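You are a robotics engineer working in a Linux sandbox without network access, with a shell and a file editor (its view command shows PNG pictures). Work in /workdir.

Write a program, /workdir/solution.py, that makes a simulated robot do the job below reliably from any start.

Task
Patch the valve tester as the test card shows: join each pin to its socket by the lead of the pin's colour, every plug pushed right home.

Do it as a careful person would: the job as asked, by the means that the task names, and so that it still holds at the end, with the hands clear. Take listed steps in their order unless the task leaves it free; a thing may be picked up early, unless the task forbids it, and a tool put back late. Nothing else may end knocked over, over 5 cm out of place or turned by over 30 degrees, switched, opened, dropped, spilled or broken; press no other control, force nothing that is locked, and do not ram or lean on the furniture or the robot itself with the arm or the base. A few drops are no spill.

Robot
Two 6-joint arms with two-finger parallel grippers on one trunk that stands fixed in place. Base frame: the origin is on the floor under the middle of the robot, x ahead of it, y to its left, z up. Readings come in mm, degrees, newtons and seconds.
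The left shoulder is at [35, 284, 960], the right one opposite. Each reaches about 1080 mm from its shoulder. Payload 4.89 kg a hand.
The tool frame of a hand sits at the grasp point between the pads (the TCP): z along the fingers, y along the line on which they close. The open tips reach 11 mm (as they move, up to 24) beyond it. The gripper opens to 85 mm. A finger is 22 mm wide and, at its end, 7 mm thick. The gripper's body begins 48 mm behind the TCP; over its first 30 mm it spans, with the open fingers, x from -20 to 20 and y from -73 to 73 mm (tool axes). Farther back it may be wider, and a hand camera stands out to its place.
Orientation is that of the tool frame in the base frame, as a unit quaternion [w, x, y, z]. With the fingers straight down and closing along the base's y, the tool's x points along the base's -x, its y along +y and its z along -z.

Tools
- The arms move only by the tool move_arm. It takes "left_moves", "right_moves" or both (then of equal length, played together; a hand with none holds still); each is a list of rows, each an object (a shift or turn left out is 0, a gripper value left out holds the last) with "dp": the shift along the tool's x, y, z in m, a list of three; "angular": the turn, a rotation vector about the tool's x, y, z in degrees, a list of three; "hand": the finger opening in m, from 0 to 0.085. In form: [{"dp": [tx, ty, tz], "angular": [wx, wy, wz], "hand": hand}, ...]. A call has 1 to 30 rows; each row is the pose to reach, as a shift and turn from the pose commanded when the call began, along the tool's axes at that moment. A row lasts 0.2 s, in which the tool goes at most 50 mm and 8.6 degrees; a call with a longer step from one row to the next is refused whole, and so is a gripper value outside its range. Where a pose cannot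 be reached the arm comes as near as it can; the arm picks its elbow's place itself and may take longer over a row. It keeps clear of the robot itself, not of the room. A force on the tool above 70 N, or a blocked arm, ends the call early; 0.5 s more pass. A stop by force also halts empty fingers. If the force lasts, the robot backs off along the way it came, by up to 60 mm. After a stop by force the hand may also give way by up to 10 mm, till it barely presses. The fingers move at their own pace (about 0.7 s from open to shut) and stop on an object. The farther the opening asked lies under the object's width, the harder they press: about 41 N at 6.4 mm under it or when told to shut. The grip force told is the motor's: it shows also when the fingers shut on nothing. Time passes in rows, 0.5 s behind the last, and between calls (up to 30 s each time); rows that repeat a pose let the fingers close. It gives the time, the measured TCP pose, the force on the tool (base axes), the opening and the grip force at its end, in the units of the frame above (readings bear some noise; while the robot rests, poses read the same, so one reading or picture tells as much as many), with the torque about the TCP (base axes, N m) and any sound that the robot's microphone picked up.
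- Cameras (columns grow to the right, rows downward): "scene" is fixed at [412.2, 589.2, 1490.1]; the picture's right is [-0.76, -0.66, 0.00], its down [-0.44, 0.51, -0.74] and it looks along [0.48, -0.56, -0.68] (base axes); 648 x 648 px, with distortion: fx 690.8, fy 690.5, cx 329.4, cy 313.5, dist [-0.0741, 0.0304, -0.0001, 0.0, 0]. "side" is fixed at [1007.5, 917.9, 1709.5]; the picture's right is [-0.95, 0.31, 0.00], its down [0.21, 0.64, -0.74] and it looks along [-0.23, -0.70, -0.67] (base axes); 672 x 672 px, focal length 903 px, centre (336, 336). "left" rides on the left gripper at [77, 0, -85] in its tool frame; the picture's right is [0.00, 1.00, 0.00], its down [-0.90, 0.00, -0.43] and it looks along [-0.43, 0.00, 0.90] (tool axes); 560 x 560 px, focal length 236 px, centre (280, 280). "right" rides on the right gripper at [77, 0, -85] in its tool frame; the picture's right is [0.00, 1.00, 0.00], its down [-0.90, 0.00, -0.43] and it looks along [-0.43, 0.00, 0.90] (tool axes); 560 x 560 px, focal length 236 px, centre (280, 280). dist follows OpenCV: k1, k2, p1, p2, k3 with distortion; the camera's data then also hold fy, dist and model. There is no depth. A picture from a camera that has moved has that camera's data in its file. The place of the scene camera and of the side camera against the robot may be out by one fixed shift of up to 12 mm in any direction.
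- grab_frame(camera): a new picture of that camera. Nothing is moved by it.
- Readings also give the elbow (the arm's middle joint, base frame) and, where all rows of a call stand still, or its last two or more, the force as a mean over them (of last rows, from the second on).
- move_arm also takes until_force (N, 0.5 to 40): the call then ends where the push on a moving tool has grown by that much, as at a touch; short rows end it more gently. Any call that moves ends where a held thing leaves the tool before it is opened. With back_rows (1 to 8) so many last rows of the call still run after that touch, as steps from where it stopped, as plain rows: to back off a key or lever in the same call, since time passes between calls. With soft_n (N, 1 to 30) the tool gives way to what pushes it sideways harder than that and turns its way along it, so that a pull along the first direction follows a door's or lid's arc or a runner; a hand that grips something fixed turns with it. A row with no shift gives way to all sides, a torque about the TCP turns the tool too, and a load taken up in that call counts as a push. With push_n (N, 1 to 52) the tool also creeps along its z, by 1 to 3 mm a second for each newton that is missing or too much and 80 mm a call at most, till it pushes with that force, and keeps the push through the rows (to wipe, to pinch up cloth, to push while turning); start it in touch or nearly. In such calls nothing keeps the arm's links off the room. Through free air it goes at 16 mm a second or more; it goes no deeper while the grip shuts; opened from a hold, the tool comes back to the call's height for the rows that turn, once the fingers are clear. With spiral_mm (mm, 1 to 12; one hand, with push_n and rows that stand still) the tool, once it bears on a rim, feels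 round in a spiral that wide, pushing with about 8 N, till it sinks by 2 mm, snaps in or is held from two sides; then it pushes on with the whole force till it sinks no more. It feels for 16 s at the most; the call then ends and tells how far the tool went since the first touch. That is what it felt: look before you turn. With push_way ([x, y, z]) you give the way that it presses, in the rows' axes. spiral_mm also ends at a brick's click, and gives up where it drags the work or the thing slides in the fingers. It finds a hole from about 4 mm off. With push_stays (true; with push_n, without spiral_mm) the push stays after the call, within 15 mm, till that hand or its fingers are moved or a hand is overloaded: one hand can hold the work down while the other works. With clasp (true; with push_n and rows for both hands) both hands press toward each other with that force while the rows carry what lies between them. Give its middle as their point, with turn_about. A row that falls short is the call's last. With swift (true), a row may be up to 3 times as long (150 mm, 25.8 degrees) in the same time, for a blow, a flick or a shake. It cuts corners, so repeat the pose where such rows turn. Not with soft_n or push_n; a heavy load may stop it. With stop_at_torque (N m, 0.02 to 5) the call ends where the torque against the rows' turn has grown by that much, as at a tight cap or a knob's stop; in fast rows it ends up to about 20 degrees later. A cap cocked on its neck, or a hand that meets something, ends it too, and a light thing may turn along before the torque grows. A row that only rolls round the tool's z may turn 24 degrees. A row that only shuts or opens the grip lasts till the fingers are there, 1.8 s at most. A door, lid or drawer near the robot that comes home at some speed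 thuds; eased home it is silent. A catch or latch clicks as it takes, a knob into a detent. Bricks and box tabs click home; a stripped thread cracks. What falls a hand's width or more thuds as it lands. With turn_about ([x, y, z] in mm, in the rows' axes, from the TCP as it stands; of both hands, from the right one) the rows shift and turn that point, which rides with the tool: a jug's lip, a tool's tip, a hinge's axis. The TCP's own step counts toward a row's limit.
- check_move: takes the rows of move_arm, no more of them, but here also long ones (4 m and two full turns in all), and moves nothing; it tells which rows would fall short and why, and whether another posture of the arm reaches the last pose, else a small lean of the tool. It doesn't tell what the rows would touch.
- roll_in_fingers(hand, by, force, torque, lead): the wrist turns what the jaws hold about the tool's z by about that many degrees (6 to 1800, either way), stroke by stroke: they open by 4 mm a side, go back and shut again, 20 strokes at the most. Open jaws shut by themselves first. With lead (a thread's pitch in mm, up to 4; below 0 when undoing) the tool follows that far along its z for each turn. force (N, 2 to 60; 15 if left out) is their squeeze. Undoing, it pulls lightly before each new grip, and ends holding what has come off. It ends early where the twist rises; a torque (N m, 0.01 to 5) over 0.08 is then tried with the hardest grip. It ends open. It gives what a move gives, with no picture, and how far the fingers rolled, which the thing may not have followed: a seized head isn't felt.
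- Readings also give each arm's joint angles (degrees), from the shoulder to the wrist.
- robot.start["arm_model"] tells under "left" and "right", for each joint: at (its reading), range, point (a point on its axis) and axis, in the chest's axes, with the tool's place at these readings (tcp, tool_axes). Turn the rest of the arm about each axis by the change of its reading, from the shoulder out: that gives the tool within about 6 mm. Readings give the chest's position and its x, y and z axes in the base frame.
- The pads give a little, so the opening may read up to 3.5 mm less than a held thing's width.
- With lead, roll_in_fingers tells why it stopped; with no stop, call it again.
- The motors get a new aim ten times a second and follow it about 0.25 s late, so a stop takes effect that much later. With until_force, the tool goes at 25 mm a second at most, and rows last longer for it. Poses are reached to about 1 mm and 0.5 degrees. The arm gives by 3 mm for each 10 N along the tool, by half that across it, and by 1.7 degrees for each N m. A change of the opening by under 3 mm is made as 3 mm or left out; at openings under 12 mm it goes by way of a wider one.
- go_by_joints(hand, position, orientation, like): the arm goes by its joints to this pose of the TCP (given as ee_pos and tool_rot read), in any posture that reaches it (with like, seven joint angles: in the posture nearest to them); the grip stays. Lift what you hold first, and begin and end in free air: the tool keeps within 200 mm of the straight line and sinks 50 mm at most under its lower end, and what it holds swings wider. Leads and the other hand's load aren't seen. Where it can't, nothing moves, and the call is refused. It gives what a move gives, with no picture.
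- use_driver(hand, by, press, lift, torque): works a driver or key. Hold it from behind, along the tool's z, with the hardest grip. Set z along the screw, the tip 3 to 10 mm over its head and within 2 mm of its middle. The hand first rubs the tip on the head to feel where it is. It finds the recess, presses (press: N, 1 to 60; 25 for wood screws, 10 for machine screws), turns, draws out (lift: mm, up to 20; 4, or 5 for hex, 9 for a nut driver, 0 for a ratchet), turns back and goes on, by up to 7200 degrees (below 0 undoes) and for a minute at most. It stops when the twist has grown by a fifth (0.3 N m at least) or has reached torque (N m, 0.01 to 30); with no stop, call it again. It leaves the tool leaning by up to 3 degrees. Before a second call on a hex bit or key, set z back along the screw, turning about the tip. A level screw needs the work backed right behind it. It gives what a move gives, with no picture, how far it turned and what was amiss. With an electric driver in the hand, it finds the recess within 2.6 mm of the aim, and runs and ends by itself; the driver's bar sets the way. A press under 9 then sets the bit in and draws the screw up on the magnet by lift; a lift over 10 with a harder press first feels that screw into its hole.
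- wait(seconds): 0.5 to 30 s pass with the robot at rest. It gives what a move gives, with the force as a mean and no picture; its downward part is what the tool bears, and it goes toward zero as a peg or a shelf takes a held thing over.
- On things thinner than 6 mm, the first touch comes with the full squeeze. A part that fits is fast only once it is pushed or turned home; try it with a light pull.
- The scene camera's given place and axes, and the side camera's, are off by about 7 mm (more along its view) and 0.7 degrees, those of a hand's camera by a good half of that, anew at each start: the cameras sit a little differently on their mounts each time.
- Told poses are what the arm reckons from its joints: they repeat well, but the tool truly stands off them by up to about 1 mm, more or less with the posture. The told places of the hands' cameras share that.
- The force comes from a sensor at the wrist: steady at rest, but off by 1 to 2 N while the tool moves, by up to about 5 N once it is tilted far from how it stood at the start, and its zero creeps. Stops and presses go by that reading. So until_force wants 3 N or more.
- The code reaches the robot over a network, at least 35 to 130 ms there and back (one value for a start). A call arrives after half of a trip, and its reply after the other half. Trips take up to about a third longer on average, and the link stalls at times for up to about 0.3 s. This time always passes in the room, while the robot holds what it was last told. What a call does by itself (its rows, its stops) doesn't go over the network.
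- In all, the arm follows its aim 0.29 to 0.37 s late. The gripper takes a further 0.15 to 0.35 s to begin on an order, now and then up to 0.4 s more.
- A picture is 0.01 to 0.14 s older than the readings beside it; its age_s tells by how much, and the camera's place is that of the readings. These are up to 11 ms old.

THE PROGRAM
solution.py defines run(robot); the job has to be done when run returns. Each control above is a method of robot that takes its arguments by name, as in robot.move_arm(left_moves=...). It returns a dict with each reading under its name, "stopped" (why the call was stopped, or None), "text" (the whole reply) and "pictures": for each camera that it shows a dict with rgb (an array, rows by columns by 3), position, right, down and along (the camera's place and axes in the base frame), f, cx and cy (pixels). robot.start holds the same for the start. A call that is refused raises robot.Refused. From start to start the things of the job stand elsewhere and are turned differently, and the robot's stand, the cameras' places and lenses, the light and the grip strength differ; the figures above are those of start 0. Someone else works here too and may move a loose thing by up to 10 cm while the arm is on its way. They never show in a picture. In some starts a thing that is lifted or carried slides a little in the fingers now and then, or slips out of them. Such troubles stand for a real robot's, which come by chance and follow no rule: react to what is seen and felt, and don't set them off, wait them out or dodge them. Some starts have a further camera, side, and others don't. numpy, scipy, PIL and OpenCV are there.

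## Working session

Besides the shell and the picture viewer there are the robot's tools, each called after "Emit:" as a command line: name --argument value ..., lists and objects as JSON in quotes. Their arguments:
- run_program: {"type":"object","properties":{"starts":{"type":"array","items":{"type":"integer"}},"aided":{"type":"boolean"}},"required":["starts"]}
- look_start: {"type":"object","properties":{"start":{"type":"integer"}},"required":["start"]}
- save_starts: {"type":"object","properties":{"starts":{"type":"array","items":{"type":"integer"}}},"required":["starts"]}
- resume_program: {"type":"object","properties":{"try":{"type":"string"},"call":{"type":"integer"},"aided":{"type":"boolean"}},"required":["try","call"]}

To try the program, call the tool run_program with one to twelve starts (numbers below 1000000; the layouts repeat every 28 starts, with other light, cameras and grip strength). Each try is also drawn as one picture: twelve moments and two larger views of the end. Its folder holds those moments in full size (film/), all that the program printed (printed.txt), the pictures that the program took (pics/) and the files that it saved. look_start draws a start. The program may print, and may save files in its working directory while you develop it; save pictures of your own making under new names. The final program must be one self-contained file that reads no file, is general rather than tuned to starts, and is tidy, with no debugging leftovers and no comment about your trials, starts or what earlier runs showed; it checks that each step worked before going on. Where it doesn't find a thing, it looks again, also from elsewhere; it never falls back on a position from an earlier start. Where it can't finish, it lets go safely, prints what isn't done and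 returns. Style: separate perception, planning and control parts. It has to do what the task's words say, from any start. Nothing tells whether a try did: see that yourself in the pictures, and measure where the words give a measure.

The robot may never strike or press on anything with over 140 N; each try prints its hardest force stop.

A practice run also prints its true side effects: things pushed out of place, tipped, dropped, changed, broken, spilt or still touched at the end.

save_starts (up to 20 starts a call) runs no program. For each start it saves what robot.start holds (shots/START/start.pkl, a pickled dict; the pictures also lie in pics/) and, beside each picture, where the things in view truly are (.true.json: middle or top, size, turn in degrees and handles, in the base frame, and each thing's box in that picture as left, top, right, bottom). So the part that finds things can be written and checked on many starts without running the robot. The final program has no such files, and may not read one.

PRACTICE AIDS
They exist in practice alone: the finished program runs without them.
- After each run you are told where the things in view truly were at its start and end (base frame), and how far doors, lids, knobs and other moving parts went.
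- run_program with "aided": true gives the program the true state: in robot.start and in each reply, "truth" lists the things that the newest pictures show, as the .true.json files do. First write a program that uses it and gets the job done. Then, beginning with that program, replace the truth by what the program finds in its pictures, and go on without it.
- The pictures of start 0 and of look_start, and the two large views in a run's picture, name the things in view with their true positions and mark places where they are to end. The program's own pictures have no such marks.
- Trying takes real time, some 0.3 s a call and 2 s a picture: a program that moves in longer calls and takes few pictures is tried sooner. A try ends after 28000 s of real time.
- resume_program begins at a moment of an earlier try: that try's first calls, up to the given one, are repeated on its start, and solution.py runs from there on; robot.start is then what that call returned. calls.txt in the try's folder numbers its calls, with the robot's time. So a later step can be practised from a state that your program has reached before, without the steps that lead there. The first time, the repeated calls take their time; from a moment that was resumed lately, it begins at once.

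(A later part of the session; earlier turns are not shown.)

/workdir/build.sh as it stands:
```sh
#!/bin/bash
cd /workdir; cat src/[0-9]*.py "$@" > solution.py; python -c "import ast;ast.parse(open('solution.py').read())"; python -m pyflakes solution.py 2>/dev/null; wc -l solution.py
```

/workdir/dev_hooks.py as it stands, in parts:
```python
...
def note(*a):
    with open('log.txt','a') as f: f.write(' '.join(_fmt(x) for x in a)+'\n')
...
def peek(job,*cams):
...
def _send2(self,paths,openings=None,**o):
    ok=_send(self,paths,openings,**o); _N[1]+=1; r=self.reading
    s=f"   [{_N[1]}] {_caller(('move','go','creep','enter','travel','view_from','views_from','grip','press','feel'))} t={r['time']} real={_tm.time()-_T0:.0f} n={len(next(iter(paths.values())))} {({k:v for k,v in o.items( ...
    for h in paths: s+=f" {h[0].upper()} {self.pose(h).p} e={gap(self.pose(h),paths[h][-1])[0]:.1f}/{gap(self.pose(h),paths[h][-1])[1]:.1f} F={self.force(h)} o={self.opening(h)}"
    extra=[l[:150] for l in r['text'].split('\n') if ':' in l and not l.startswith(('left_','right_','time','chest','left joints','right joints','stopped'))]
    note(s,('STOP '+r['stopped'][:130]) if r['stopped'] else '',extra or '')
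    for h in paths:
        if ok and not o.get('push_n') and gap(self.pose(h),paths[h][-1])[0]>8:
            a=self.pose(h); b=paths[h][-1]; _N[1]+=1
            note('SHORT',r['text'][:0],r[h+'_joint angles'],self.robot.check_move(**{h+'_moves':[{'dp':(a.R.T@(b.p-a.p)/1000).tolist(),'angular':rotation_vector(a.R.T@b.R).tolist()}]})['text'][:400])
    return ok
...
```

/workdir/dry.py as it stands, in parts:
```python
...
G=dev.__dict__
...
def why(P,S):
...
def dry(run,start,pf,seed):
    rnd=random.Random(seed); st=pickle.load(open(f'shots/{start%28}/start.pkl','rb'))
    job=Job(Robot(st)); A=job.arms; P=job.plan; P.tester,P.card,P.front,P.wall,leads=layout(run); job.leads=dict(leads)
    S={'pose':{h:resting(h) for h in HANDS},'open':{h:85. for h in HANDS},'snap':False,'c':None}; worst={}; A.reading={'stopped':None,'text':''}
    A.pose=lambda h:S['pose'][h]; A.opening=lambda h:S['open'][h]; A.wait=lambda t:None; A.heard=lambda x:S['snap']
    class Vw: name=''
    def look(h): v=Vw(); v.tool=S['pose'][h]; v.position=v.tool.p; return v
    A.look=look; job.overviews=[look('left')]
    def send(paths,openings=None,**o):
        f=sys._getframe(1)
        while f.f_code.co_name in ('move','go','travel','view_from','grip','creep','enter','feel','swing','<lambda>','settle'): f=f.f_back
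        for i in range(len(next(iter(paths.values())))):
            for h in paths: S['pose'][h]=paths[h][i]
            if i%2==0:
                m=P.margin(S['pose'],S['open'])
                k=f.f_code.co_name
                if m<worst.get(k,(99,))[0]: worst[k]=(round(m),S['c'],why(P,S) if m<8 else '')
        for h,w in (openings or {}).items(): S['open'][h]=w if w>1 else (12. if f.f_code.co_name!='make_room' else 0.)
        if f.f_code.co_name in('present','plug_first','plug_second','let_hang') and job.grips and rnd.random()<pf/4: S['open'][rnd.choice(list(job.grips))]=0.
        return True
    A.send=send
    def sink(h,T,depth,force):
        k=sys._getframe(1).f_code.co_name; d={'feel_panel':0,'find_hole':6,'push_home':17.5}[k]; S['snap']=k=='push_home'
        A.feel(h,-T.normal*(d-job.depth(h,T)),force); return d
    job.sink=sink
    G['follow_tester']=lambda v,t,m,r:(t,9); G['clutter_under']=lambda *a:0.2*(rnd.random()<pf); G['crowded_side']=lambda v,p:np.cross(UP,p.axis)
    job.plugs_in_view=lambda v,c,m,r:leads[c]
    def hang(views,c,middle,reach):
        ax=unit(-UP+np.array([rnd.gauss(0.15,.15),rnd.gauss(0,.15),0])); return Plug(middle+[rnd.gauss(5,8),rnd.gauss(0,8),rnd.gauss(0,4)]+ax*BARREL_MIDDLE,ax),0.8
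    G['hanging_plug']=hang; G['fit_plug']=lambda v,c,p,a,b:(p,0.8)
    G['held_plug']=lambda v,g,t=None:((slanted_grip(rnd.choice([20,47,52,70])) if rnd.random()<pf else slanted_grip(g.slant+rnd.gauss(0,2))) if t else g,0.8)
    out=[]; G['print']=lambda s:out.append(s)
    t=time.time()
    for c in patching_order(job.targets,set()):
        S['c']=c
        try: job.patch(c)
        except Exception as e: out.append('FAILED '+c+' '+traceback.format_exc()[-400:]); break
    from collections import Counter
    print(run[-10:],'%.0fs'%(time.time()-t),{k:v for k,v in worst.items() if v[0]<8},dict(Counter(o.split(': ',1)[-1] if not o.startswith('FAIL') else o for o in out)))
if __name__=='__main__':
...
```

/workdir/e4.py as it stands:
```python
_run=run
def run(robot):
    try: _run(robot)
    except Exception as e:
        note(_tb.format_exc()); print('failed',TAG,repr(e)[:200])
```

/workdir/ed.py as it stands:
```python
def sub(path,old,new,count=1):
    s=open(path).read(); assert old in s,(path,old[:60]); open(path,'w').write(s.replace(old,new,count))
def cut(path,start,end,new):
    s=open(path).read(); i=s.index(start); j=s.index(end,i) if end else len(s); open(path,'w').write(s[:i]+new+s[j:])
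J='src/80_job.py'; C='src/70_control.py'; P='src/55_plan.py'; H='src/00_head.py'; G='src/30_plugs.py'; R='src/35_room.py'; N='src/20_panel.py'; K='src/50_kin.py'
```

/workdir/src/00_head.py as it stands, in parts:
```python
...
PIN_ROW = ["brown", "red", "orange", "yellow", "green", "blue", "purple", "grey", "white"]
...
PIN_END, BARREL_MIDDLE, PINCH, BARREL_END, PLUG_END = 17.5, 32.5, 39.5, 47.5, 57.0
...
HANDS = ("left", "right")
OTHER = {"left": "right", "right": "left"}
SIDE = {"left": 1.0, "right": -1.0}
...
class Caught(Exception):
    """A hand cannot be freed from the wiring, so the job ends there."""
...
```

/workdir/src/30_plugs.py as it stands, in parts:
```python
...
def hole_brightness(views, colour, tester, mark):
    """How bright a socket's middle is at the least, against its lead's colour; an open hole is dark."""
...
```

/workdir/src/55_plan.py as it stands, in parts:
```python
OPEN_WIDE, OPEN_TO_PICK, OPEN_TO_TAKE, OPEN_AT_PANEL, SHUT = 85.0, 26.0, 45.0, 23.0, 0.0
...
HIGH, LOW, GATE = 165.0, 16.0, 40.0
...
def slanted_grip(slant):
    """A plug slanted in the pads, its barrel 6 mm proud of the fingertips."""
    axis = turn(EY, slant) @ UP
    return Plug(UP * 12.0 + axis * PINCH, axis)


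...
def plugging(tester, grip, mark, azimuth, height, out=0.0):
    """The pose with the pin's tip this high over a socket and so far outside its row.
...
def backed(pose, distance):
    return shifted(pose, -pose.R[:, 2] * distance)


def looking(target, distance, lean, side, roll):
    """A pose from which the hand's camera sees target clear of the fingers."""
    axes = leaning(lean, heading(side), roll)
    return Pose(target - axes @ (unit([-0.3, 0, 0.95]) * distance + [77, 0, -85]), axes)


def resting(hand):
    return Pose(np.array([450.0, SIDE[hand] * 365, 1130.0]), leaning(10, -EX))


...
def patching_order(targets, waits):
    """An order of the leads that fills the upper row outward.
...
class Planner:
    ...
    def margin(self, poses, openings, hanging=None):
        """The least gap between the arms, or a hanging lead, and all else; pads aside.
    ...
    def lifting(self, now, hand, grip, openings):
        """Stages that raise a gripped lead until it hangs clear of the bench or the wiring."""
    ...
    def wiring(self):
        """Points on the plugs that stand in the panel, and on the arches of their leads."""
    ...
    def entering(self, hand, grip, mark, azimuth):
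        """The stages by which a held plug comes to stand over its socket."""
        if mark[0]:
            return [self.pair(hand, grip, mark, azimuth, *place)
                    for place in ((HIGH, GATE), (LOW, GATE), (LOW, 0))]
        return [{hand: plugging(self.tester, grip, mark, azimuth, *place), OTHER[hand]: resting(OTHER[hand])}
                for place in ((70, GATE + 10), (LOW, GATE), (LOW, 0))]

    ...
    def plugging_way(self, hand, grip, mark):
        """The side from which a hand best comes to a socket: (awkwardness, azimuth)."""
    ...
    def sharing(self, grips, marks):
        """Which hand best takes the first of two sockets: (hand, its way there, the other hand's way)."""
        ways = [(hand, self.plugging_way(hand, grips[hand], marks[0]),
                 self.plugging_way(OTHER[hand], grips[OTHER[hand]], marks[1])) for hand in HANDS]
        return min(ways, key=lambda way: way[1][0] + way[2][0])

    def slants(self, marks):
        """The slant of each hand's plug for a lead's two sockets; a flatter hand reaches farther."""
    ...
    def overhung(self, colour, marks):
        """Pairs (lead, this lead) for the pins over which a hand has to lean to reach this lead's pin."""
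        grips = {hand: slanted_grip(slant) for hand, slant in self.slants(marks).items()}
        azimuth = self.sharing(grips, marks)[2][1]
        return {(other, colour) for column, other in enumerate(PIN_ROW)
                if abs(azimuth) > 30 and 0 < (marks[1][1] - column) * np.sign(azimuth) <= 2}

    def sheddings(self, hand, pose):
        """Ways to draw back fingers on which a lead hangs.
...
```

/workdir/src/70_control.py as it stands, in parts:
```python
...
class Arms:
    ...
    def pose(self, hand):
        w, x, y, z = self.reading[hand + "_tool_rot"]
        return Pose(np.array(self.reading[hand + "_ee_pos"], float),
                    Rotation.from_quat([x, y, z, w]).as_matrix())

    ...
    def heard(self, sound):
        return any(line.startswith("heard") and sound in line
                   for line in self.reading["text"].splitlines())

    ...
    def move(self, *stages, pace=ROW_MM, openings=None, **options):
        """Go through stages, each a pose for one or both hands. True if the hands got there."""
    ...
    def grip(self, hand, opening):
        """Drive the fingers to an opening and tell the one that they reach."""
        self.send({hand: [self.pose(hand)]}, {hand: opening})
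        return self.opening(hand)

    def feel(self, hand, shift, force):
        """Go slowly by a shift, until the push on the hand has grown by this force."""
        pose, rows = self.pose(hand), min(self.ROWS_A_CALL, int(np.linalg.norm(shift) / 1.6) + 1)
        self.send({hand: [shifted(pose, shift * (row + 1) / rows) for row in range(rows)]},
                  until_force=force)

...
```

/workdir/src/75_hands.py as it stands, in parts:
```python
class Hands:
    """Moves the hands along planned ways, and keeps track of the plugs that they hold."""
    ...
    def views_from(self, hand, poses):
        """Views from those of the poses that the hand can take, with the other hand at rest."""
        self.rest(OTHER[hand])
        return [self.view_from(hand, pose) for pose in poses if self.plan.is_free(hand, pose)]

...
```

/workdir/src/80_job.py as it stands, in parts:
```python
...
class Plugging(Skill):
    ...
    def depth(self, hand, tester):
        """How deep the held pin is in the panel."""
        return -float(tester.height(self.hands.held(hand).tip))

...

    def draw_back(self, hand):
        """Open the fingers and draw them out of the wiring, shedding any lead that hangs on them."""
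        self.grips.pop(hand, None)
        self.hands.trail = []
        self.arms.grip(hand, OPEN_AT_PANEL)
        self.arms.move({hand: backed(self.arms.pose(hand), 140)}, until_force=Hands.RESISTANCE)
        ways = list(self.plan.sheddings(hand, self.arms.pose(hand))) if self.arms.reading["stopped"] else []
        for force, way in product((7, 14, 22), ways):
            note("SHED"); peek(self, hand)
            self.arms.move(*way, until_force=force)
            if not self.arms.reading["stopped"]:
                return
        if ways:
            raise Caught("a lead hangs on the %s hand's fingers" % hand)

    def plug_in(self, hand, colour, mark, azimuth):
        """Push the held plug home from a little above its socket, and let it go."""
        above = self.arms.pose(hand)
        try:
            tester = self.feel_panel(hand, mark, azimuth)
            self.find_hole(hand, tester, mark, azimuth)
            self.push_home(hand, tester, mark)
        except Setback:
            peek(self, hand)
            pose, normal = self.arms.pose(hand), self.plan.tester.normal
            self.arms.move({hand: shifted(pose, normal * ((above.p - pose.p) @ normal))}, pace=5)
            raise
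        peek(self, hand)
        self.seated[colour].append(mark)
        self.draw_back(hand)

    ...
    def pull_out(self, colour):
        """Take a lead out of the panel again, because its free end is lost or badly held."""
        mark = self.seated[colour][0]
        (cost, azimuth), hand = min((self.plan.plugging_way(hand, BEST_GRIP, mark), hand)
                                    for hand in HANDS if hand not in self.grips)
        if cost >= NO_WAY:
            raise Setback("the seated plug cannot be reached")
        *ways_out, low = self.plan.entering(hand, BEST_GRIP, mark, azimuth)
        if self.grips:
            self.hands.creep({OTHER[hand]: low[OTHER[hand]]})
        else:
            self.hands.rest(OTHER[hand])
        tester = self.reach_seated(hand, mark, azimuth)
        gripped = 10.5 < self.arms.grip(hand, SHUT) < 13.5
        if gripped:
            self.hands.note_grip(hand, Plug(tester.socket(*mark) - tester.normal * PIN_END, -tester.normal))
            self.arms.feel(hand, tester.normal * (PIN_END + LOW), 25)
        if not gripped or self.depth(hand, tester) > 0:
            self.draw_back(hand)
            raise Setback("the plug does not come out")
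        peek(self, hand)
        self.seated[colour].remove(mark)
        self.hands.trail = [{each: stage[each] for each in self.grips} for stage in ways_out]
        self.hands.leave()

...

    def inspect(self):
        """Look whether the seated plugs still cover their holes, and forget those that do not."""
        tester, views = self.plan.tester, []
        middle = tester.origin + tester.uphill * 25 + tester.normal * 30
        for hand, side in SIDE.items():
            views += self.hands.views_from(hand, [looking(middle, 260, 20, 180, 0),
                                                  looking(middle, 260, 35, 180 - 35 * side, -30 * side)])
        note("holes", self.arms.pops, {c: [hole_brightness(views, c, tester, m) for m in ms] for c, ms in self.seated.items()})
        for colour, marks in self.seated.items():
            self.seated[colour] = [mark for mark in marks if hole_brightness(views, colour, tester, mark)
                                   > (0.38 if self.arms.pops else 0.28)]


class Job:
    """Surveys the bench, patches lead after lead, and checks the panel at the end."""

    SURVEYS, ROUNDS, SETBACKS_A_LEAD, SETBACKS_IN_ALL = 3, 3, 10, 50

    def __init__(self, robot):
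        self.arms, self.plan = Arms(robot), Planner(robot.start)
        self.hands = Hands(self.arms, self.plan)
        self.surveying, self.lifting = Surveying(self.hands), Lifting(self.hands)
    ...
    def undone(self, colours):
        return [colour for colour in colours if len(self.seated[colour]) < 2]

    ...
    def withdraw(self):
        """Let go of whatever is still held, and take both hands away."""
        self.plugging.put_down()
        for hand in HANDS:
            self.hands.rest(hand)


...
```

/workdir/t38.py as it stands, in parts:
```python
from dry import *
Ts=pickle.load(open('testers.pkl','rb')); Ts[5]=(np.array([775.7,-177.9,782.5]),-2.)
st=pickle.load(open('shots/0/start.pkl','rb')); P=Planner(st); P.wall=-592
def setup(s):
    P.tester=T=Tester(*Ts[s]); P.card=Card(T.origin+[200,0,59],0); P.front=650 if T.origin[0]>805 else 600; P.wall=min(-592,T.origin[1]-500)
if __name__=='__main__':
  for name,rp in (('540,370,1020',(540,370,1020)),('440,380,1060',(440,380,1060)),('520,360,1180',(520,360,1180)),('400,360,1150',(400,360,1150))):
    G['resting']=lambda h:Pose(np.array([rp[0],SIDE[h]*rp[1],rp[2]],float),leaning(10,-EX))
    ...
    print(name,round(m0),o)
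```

```bash
cd /workdir && cat > p2.py <<'E'
from ed import *
cut(J,"    def draw_back(self","    def plug_in(self",'''    def draw_back(self, hand):
        """Open the fingers and draw them out of the wiring."""
        self.grips.pop(hand, None)
        self.hands.trail = []
        self.arms.grip(hand, OPEN_AT_PANEL)
        back = {hand: backed(self.arms.pose(hand), 140)}
        self.arms.move(back, until_force=Hands.RESISTANCE)
        if self.arms.reading["stopped"]:
            self.shed(hand, [*self.plan.sheddings(hand, self.arms.pose(hand)), [back]])

    def shed(self, hand, ways):
        """Try way after way, with a growing pull, to get rid of a lead that hangs on the fingers."""
        for force, way in product((7, 14, 22), ways):
            note("SHED"); peek(self, hand)
            self.arms.move(*way, until_force=force)
            if not self.arms.reading["stopped"]:
                return
        raise Caught("a lead hangs on the %s hand's fingers" % hand)

''')
cut(J,"    def inspect(self","class Job",'''    def inspect(self):
        """Look whether the seated plugs still cover their holes, and forget those that do not.

        A plug pops when it comes out, so after a pop less plain a sight will do.
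        """
        tester, views, pops = self.plan.tester, [], self.arms.pops
        middle = tester.origin + tester.uphill * 25 + tester.normal * 30
        for hand, side in SIDE.items():
            views += self.hands.views_from(hand, [looking(middle, 270, 20, 180, 0),
                                                  looking(middle, 270, 35, 180 - 35 * side, -30 * side)])
        holes = sorted((hole_brightness(views, colour, tester, mark), colour, mark)
                       for colour, marks in self.seated.items() for mark in marks)
        note("holes", pops, holes)
        for level, colour, mark in holes[:max(pops, 1)]:
            if level < (0.4 if pops else 0.2):
                print("%s lead: a plug has come out" % colour)
                self.seated[colour].remove(mark)
        self.arms.pops = 0


''')
sub(J,'''            self.arms.feel(hand, tester.normal * (PIN_END + LOW), 25)
''','''            self.arms.feel(hand, tester.normal * (PIN_END + LOW), 25)
            self.arms.pops -= self.arms.heard("pop")
''')
E
python p2.py; ./build.sh dev_hooks.py e4.py
cat > t42.py <<'E'
from t38 import *
TG=dict(zip(PIN_ROW,[2,1,0,6,7,5,4,3,8]))
marks={c:((1,TG[c]),(0,i)) for i,c in enumerate(PIN_ROW)}
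for s in map(int,sys.argv[1:]):
    setup(s); P.patched={}; t=time.time(); waits=set()
    for c in PIN_ROW[0],PIN_ROW[-1]: waits|=P.overhung(c,marks[c])
    o=[]
    for c in patching_order(TG,waits):
        sl=P.slants(marks[c]); h,a,b=P.sharing({h:slanted_grip(sl[h]) for h in HANDS},marks[c]); P.patched[c]=marks[c]
        o.append('%s %s%.0f(%.0f)/%.0f(%.0f)%s'%(c[:3],h[0].upper(),a[1],a[0],b[1],b[0],'' if max(sl.values())<40 else '*%.0f,%.0f'%(sl['left'],sl['right'])))
    print(s,'%.0fs'%(time.time()-t),' '.join(o),flush=True)
E
(python t42.py 27 2 10 7 5 21 3 18 20 14 22 8 19 11 > o1.txt &) ; python t42.py 0 1 4 6 9 12 13 15 16 17 23 24 25 26 > o2.txt; sleep 8; cat o1.txt o2.txt
```

```text
2271 solution.py
27 10s blu L75(0)/-8(0) pur L75(0)/-8(0) yel R-75(0)/8(0) gre L75(0)/-8(0) bro L75(0)/-8(0) red L90(1)/-8(0) ora L75(0)/-0(0) gre R-55(2)/0(0) whi L0(99)/-8(0)
2 8s blu L75(0)/-8(0) pur L75(0)/-8(0) yel R-55(1)/8(0) gre L75(0)/-8(0) bro L75(0)/-8(0) red L90(1)/-8(0) ora L75(0)/-0(0) gre R-35(3)/0(0) whi R-35(1)/8(1)
10 7s blu L75(0)/-8(0) pur L75(0)/-8(0) yel R-75(0)/8(0) gre L75(0)/-8(0) bro L75(0)/-8(0) red L90(1)/-8(0) ora L75(0)/-0(0) gre R-55(1)/0(0) whi R-55(0)/0(0)
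7 7s blu L75(0)/-8(0) pur L75(0)/-8(0) yel R-75(1)/8(0) gre L75(0)/-8(0) bro L75(0)/-8(0) red L90(1)/-8(0) ora L75(0)/-0(0) gre R-55(2)/0(0) whi R-35(1)/0(0)
5 8s blu L75(0)/-8(0) pur L75(0)/-8(0) yel R-75(0)/8(0) gre L75(0)/-8(0) bro L75(0)/-8(0) red L90(1)/-8(0) ora L75(0)/-0(0) gre R-75(1)/0(0) whi R-55(0)/0(0)
21 8s blu L75(0)/-8(0) pur L75(0)/-8(0) yel R-75(0)/8(0) gre L75(0)/-8(0) bro L75(0)/-8(0) red L90(1)/-8(0) ora L75(0)/-0(0) gre R-75(0)/0(0) whi R-55(0)/0(0)
3 8s blu L75(0)/-8(0) pur L75(0)/-8(0) yel R-75(0)/8(0) gre L75(0)/-8(0) bro L75(0)/-8(0) red L90(1)/-8(0) ora L75(0)/-0(0) gre R-55(1)/0(0) whi R-35(1)/0(0)
18 7s blu L75(0)/-8(0) pur L75(0)/-8(0) yel R-75(0)/8(0) gre L75(0)/-8(0) bro L75(0)/-8(0) red L90(1)/-8(0) ora L75(0)/-0(0) gre R-55(2)/0(0) whi R-35(1)/0(0)
20 8s blu L75(0)/-8(0) pur L75(0)/-8(0) yel R-75(0)/8(0) gre L75(0)/-8(0) bro L75(0)/-8(0) red L90(1)/-8(0) ora L75(0)/-0(0) gre R-55(2)/0(0) whi R-35(1)/0(0)
14 8s blu L75(0)/-8(0) pur L75(0)/-8(0) yel R-75(0)/8(0) gre L75(0)/-8(0) bro L75(0)/-8(0) red L90(1)/-8(0) ora L75(0)/-0(0) gre R-55(1)/0(0) whi R-35(1)/0(0)
22 7s blu L75(0)/-8(0) pur L75(0)/-8(0) yel R-75(0)/8(0) gre L75(0)/-8(0) bro L75(0)/-8(0) red L90(1)/-8(0) ora L75(0)/-0(0) gre R-55(1)/0(0) whi R-35(1)/0(0)
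8 7s blu L75(0)/-8(0) pur L75(0)/-8(0) yel R-75(0)/8(0) gre L75(0)/-8(0) bro L75(0)/-8(0) red L90(1)/-8(0) ora L75(0)/-0(0) gre R-55(1)/0(0) whi R-35(1)/0(0)
19 7s blu L75(0)/-8(0) pur L75(0)/-8(0) yel R-75(0)/8(0) gre L75(0)/-8(0) bro L75(0)/-8(0) red L90(1)/-8(0) ora L75(0)/-0(0) gre R-75(0)/0(0) whi R-55(0)/0(0)
11 7s blu L75(0)/-8(0) pur L75(0)/-8(0) yel R-75(0)/8(0) gre L75(0)/-8(0) bro L75(0)/-8(0) red L90(1)/-8(0) ora L75(0)/-0(0) gre R-75(1)/0(0) whi R-55(0)/0(0)
0 7s blu L75(0)/-8(0) pur L75(0)/-8(0) yel R-75(0)/8(0) gre L75(0)/-8(0) bro L75(0)/-8(0) red L90(1)/-8(0) ora L75(0)/-0(0) gre R-75(0)/0(0) whi R-75(0)/0(0)
1 7s blu L75(0)/-8(0) pur L75(0)/-8(0) yel R-75(0)/8(0) gre L75(0)/-8(0) bro L75(0)/-8(0) red L90(1)/-8(0) ora L75(0)/-0(0) gre R-75(0)/0(0) whi R-75(0)/0(0)
4 7s blu L75(0)/-8(0) pur L75(0)/-8(0) yel R-75(0)/8(0) gre L75(0)/-8(0) bro L75(0)/-8(0) red L90(1)/-8(0) ora L75(0)/-0(0) gre R-75(0)/0(0) whi R-75(0)/0(0)
6 7s blu L75(0)/-8(0) pur L75(0)/-8(0) yel R-75(0)/8(0) gre L75(0)/-8(0) bro L75(0)/-8(0) red L90(1)/-8(0) ora L75(0)/-0(0) gre R-55(1)/0(0) whi R-35(1)/0(0)
9 8s blu L75(0)/-8(0) pur L75(0)/-8(0) yel R-75(0)/8(0) gre L75(0)/-8(0) bro L75(0)/-8(0) red L90(1)/-8(0) ora L75(0)/-0(0) gre R-55(1)/0(0) whi R-35(1)/0(0)
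12 8s blu L75(0)/-8(0) pur L75(0)/-8(0) yel R-75(0)/8(0) gre L75(0)/-8(0) bro L75(0)/-8(0) red L90(1)/-8(0) ora L75(0)/-0(0) gre R-75(0)/0(0) whi R-75(0)/0(0)
13 7s blu L75(0)/-8(0) pur L75(0)/-8(0) yel R-75(0)/8(0) gre L75(0)/-8(0) bro L75(0)/-8(0) red L90(1)/-8(0) ora L75(0)/-0(0) gre R-75(0)/0(0) whi R-35(1)/0(0)
15 8s blu L75(0)/-8(0) pur L75(0)/-8(0) yel R-75(0)/8(0) gre L75(0)/-8(0) bro L75(0)/-8(0) red L90(1)/-8(0) ora L75(0)/-0(0) gre R-55(1)/0(0) whi R-35(1)/0(0)
16 8s blu L75(0)/-8(0) pur L75(0)/-8(0) yel R-75(0)/8(0) gre L75(0)/-8(0) bro L75(0)/-8(0) red L90(1)/-8(0) ora L75(0)/-0(0) gre R-75(0)/0(0) whi R-55(0)/0(0)
17 7s blu L75(0)/-8(0) pur L75(0)/-8(0) yel R-75(0)/8(0) gre L75(0)/-8(0) bro L75(0)/-8(0) red L90(1)/-8(0) ora L75(0)/-0(0) gre R-75(1)/0(0) whi R-55(0)/0(0)
23 7s blu L75(0)/-8(0) pur L75(0)/-8(0) yel R-75(0)/8(0) gre L75(0)/-8(0) bro L75(0)/-8(0) red L90(1)/-8(0) ora L75(0)/-0(0) gre R-75(0)/0(0) whi R-75(0)/0(0)
24 7s blu L75(0)/-8(0) pur L75(0)/-8(0) yel R-75(0)/8(0) gre L75(0)/-8(0) bro L75(0)/-8(0) red L90(1)/-8(0) ora L75(0)/-0(0) gre R-75(0)/0(0) whi R-55(0)/0(0)
25 7s blu L75(0)/-8(0) pur L75(0)/-8(0) yel R-75(0)/8(0) gre L75(0)/-8(0) bro L75(0)/-8(0) red L90(1)/-8(0) ora L75(0)/-0(0) gre R-75(0)/0(0) whi R-75(0)/0(0)
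26 7s blu L75(0)/-8(0) pur L75(0)/-8(0) yel R-75(0)/8(0) gre L75(0)/-8(0) bro L75(0)/-8(0) red L90(1)/-8(0) ora L75(0)/-0(0) gre R-75(0)/0(0) whi R-55(0)/0(0)
```

```bash
cd /workdir && cat > t39.py <<'E'
from t38 import *
setup(27); T=P.tester; P.wall=-740
for sl in (36,44,47,52):
  g=slanted_grip(sl); print('== slant',sl,P.plugging_way('right',g,(1,8)),P.plugging_way('left',g,(0,8)))
  for h,mark,azs in (('left',(0,8),(25,40,55,70)),('right',(1,8),(-15,-35,-55,-75))):
   for az in azs:
    o=[]
    for name,st in [('home',{h:plugging(T,g,mark,az,-PIN_END),OTHER[h]:resting(OTHER[h])})]+list(zip('abc',P.entering(h,g,mark,az))):
        S={'pose':st,'open':{'left':12.,'right':12.}}
        m=P.margin(S['pose'],S['open']); o.append('%s %.0f %s'%(name,m,why(P,S)[:22] if m<8 else ''))
    print(' ',h,az,' | '.join(o))
E
python t39.py
```

```text
== slant 36 (0.08333333333333333, -75.0) (99.0, 0.0)
  left 25 home -999 left unreach | a 87  | b -22 left strain [ 44.  92. | c -999 left unreach
  left 40 home -999 left unreach | a 107  | b 53  | c -999 left unreach
  left 55 home -999 left unreach | a 107  | b 53  | c -3 left strain [ 37.  86.
  left 70 home -999 left unreach | a 107  | b 53  | c -3 left strain [ 35.  85.
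  right -15 home 20  | a 34  | b 18  | c 26 
  right -35 home 20  | a 70  | b 39  | c 53 
  right -55 home 20  | a 85  | b 38  | c 53 
  right -75 home 20  | a 101  | b 37  | c 53 
== slant 44 (0.25, -55.0) (99.0, 0.0)
  left 25 home -999 left unreach | a 83  | b -17 left strain [ 44.  94. | c -999 left unreach
  left 40 home -999 left unreach | a 90  | b 42  | c -9 left strain [ 40.  90.
  left 55 home -6 left strain [ 36.  91. | a 98  | b 51  | c 52 
  left 70 home -2 left strain [ 33.  89. | a 106  | b 52  | c 52 
  right -15 home 19  | a 33  | b 26  | c 36 
  right -35 home 19  | a 70  | b 38  | c 52 
  right -55 home 19  | a 85  | b 37  | c 52 
  right -75 home 19  | a 84  | b 36  | c 52 
== slant 47 (0.25, -55.0) (2.8787951615055496, 70.0)
  left 25 home -999 left unreach | a 76  | b -26 left strain [ 44.  97. | c -999 left unreach
  left 40 home -999 left unreach | a 83  | b 35  | c -7 left strain [ 40.  91.
  left 55 home -3 left strain [ 36.  91. | a 92  | b 44  | c 46 
  left 70 home 13  | a 100  | b 48  | c 46 
  right -15 home 18  | a 35  | b 32  | c 42 
  right -35 home 18  | a 69  | b 38  | c 46 
  right -55 home 18  | a 86  | b 37  | c 52 
  right -75 home 18  | a 77  | b 35  | c 52 
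== slant 52 (0.6373715547431512, -35.0) (99.0, 0.0)
  left 25 home -999 left unreach | a 55  | b -999 left unreach | c -999 left unreach
  left 40 home -999 left unreach | a 65  | b 17  | c -9 left strain [ 39.  93.
  left 55 home -3 left strain [ 35.  93. | a 79  | b 32  | c 36 
  left 70 home 1 left ball 14 at [ 790. | a 88  | b 44  | c 34 
  right -15 home 4 right ball 21 at [ 619 | a 40  | b 34  | c 34 
  right -35 home 17  | a 68  | b 34  | c 34 
  right -55 home 17  | a 81  | b 36  | c 51 
  right -75 home 17  | a 66  | b 35  | c 51 
```

```bash
cd /workdir && python - <<'E'
from ed import *
D='dry.py'
sub(D,"job.leads=dict(leads)","job.lifting.leads=dict(leads); job.marks={c:((1,TG[c]),(0,i)) for i,c in enumerate(PIN_ROW)}")
sub(D,"LOG=[]\n","LOG=[]; TG=dict(zip(PIN_ROW,[2,1,0,6,7,5,4,3,8]))\n")
sub(D,"job.overviews=","job.lifting.overviews=")
sub(D,"'view_from','grip'","'view_from','views_from','grip'")
sub(D,"if f.f_code.co_name in('present','plug_first','plug_second','let_hang') and job.grips","if f.f_code.co_name in('present','plug_first','plug_second','let_hang') and job.grips")
sub(D,"job.depth(h,T)","job.plugging.depth(h,T)")
sub(D,"job.sink=sink","job.plugging.sink=sink")
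sub(D,"job.plugs_in_view=","job.lifting.plugs_in_view=")
sub(D,"patching_order(job.targets,set())","patching_order(TG,set())")
sub(D,"    from collections import Counter\n","    G['hole_brightness']=lambda *a:0.7; job.plugging.inspect(); job.withdraw(); out+=['undone '+c for c in job.undone(PIN_ROW)]\n    from collections import Counter\n")
E
(python dry.py 0 runs/015_start2 runs/015_start5 runs/015_start12 > o1.txt 2>&1 &); python dry.py 0.25 runs/015_start2 runs/015_start8 runs/015_start11 > o2.txt 2>&1; cat o1.txt o2.txt | cut -c1-1200
```

```text
015_start2 23s {} {}
015_start5 19s {} {}
15_start12 26s {} {}
015_start2 32s {'draw_back': (7, 'green', 'left ball 14 at [ 661. -154.  770.]')} {'the plug has shifted in the fingers': 1, 'a plug left the fingers': 6}
015_start8 38s {'sink': (7, 'red', 'right ball 21 at [ 521. -180.  813.]'), 'draw_back': (6, 'red', 'right ball 21 at [ 521. -180.  812.]')} {'the plug has shifted in the fingers': 7, 'a plug left the fingers': 5}
15_start11 42s {} {'the plug has shifted in the fingers': 4, 'a plug left the fingers': 13, 'the arm cannot push the plug home from this side': 1}
```

```bash
cd /workdir && ./build.sh dev_hooks.py e4.py
```

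```text
2271 solution.py
```

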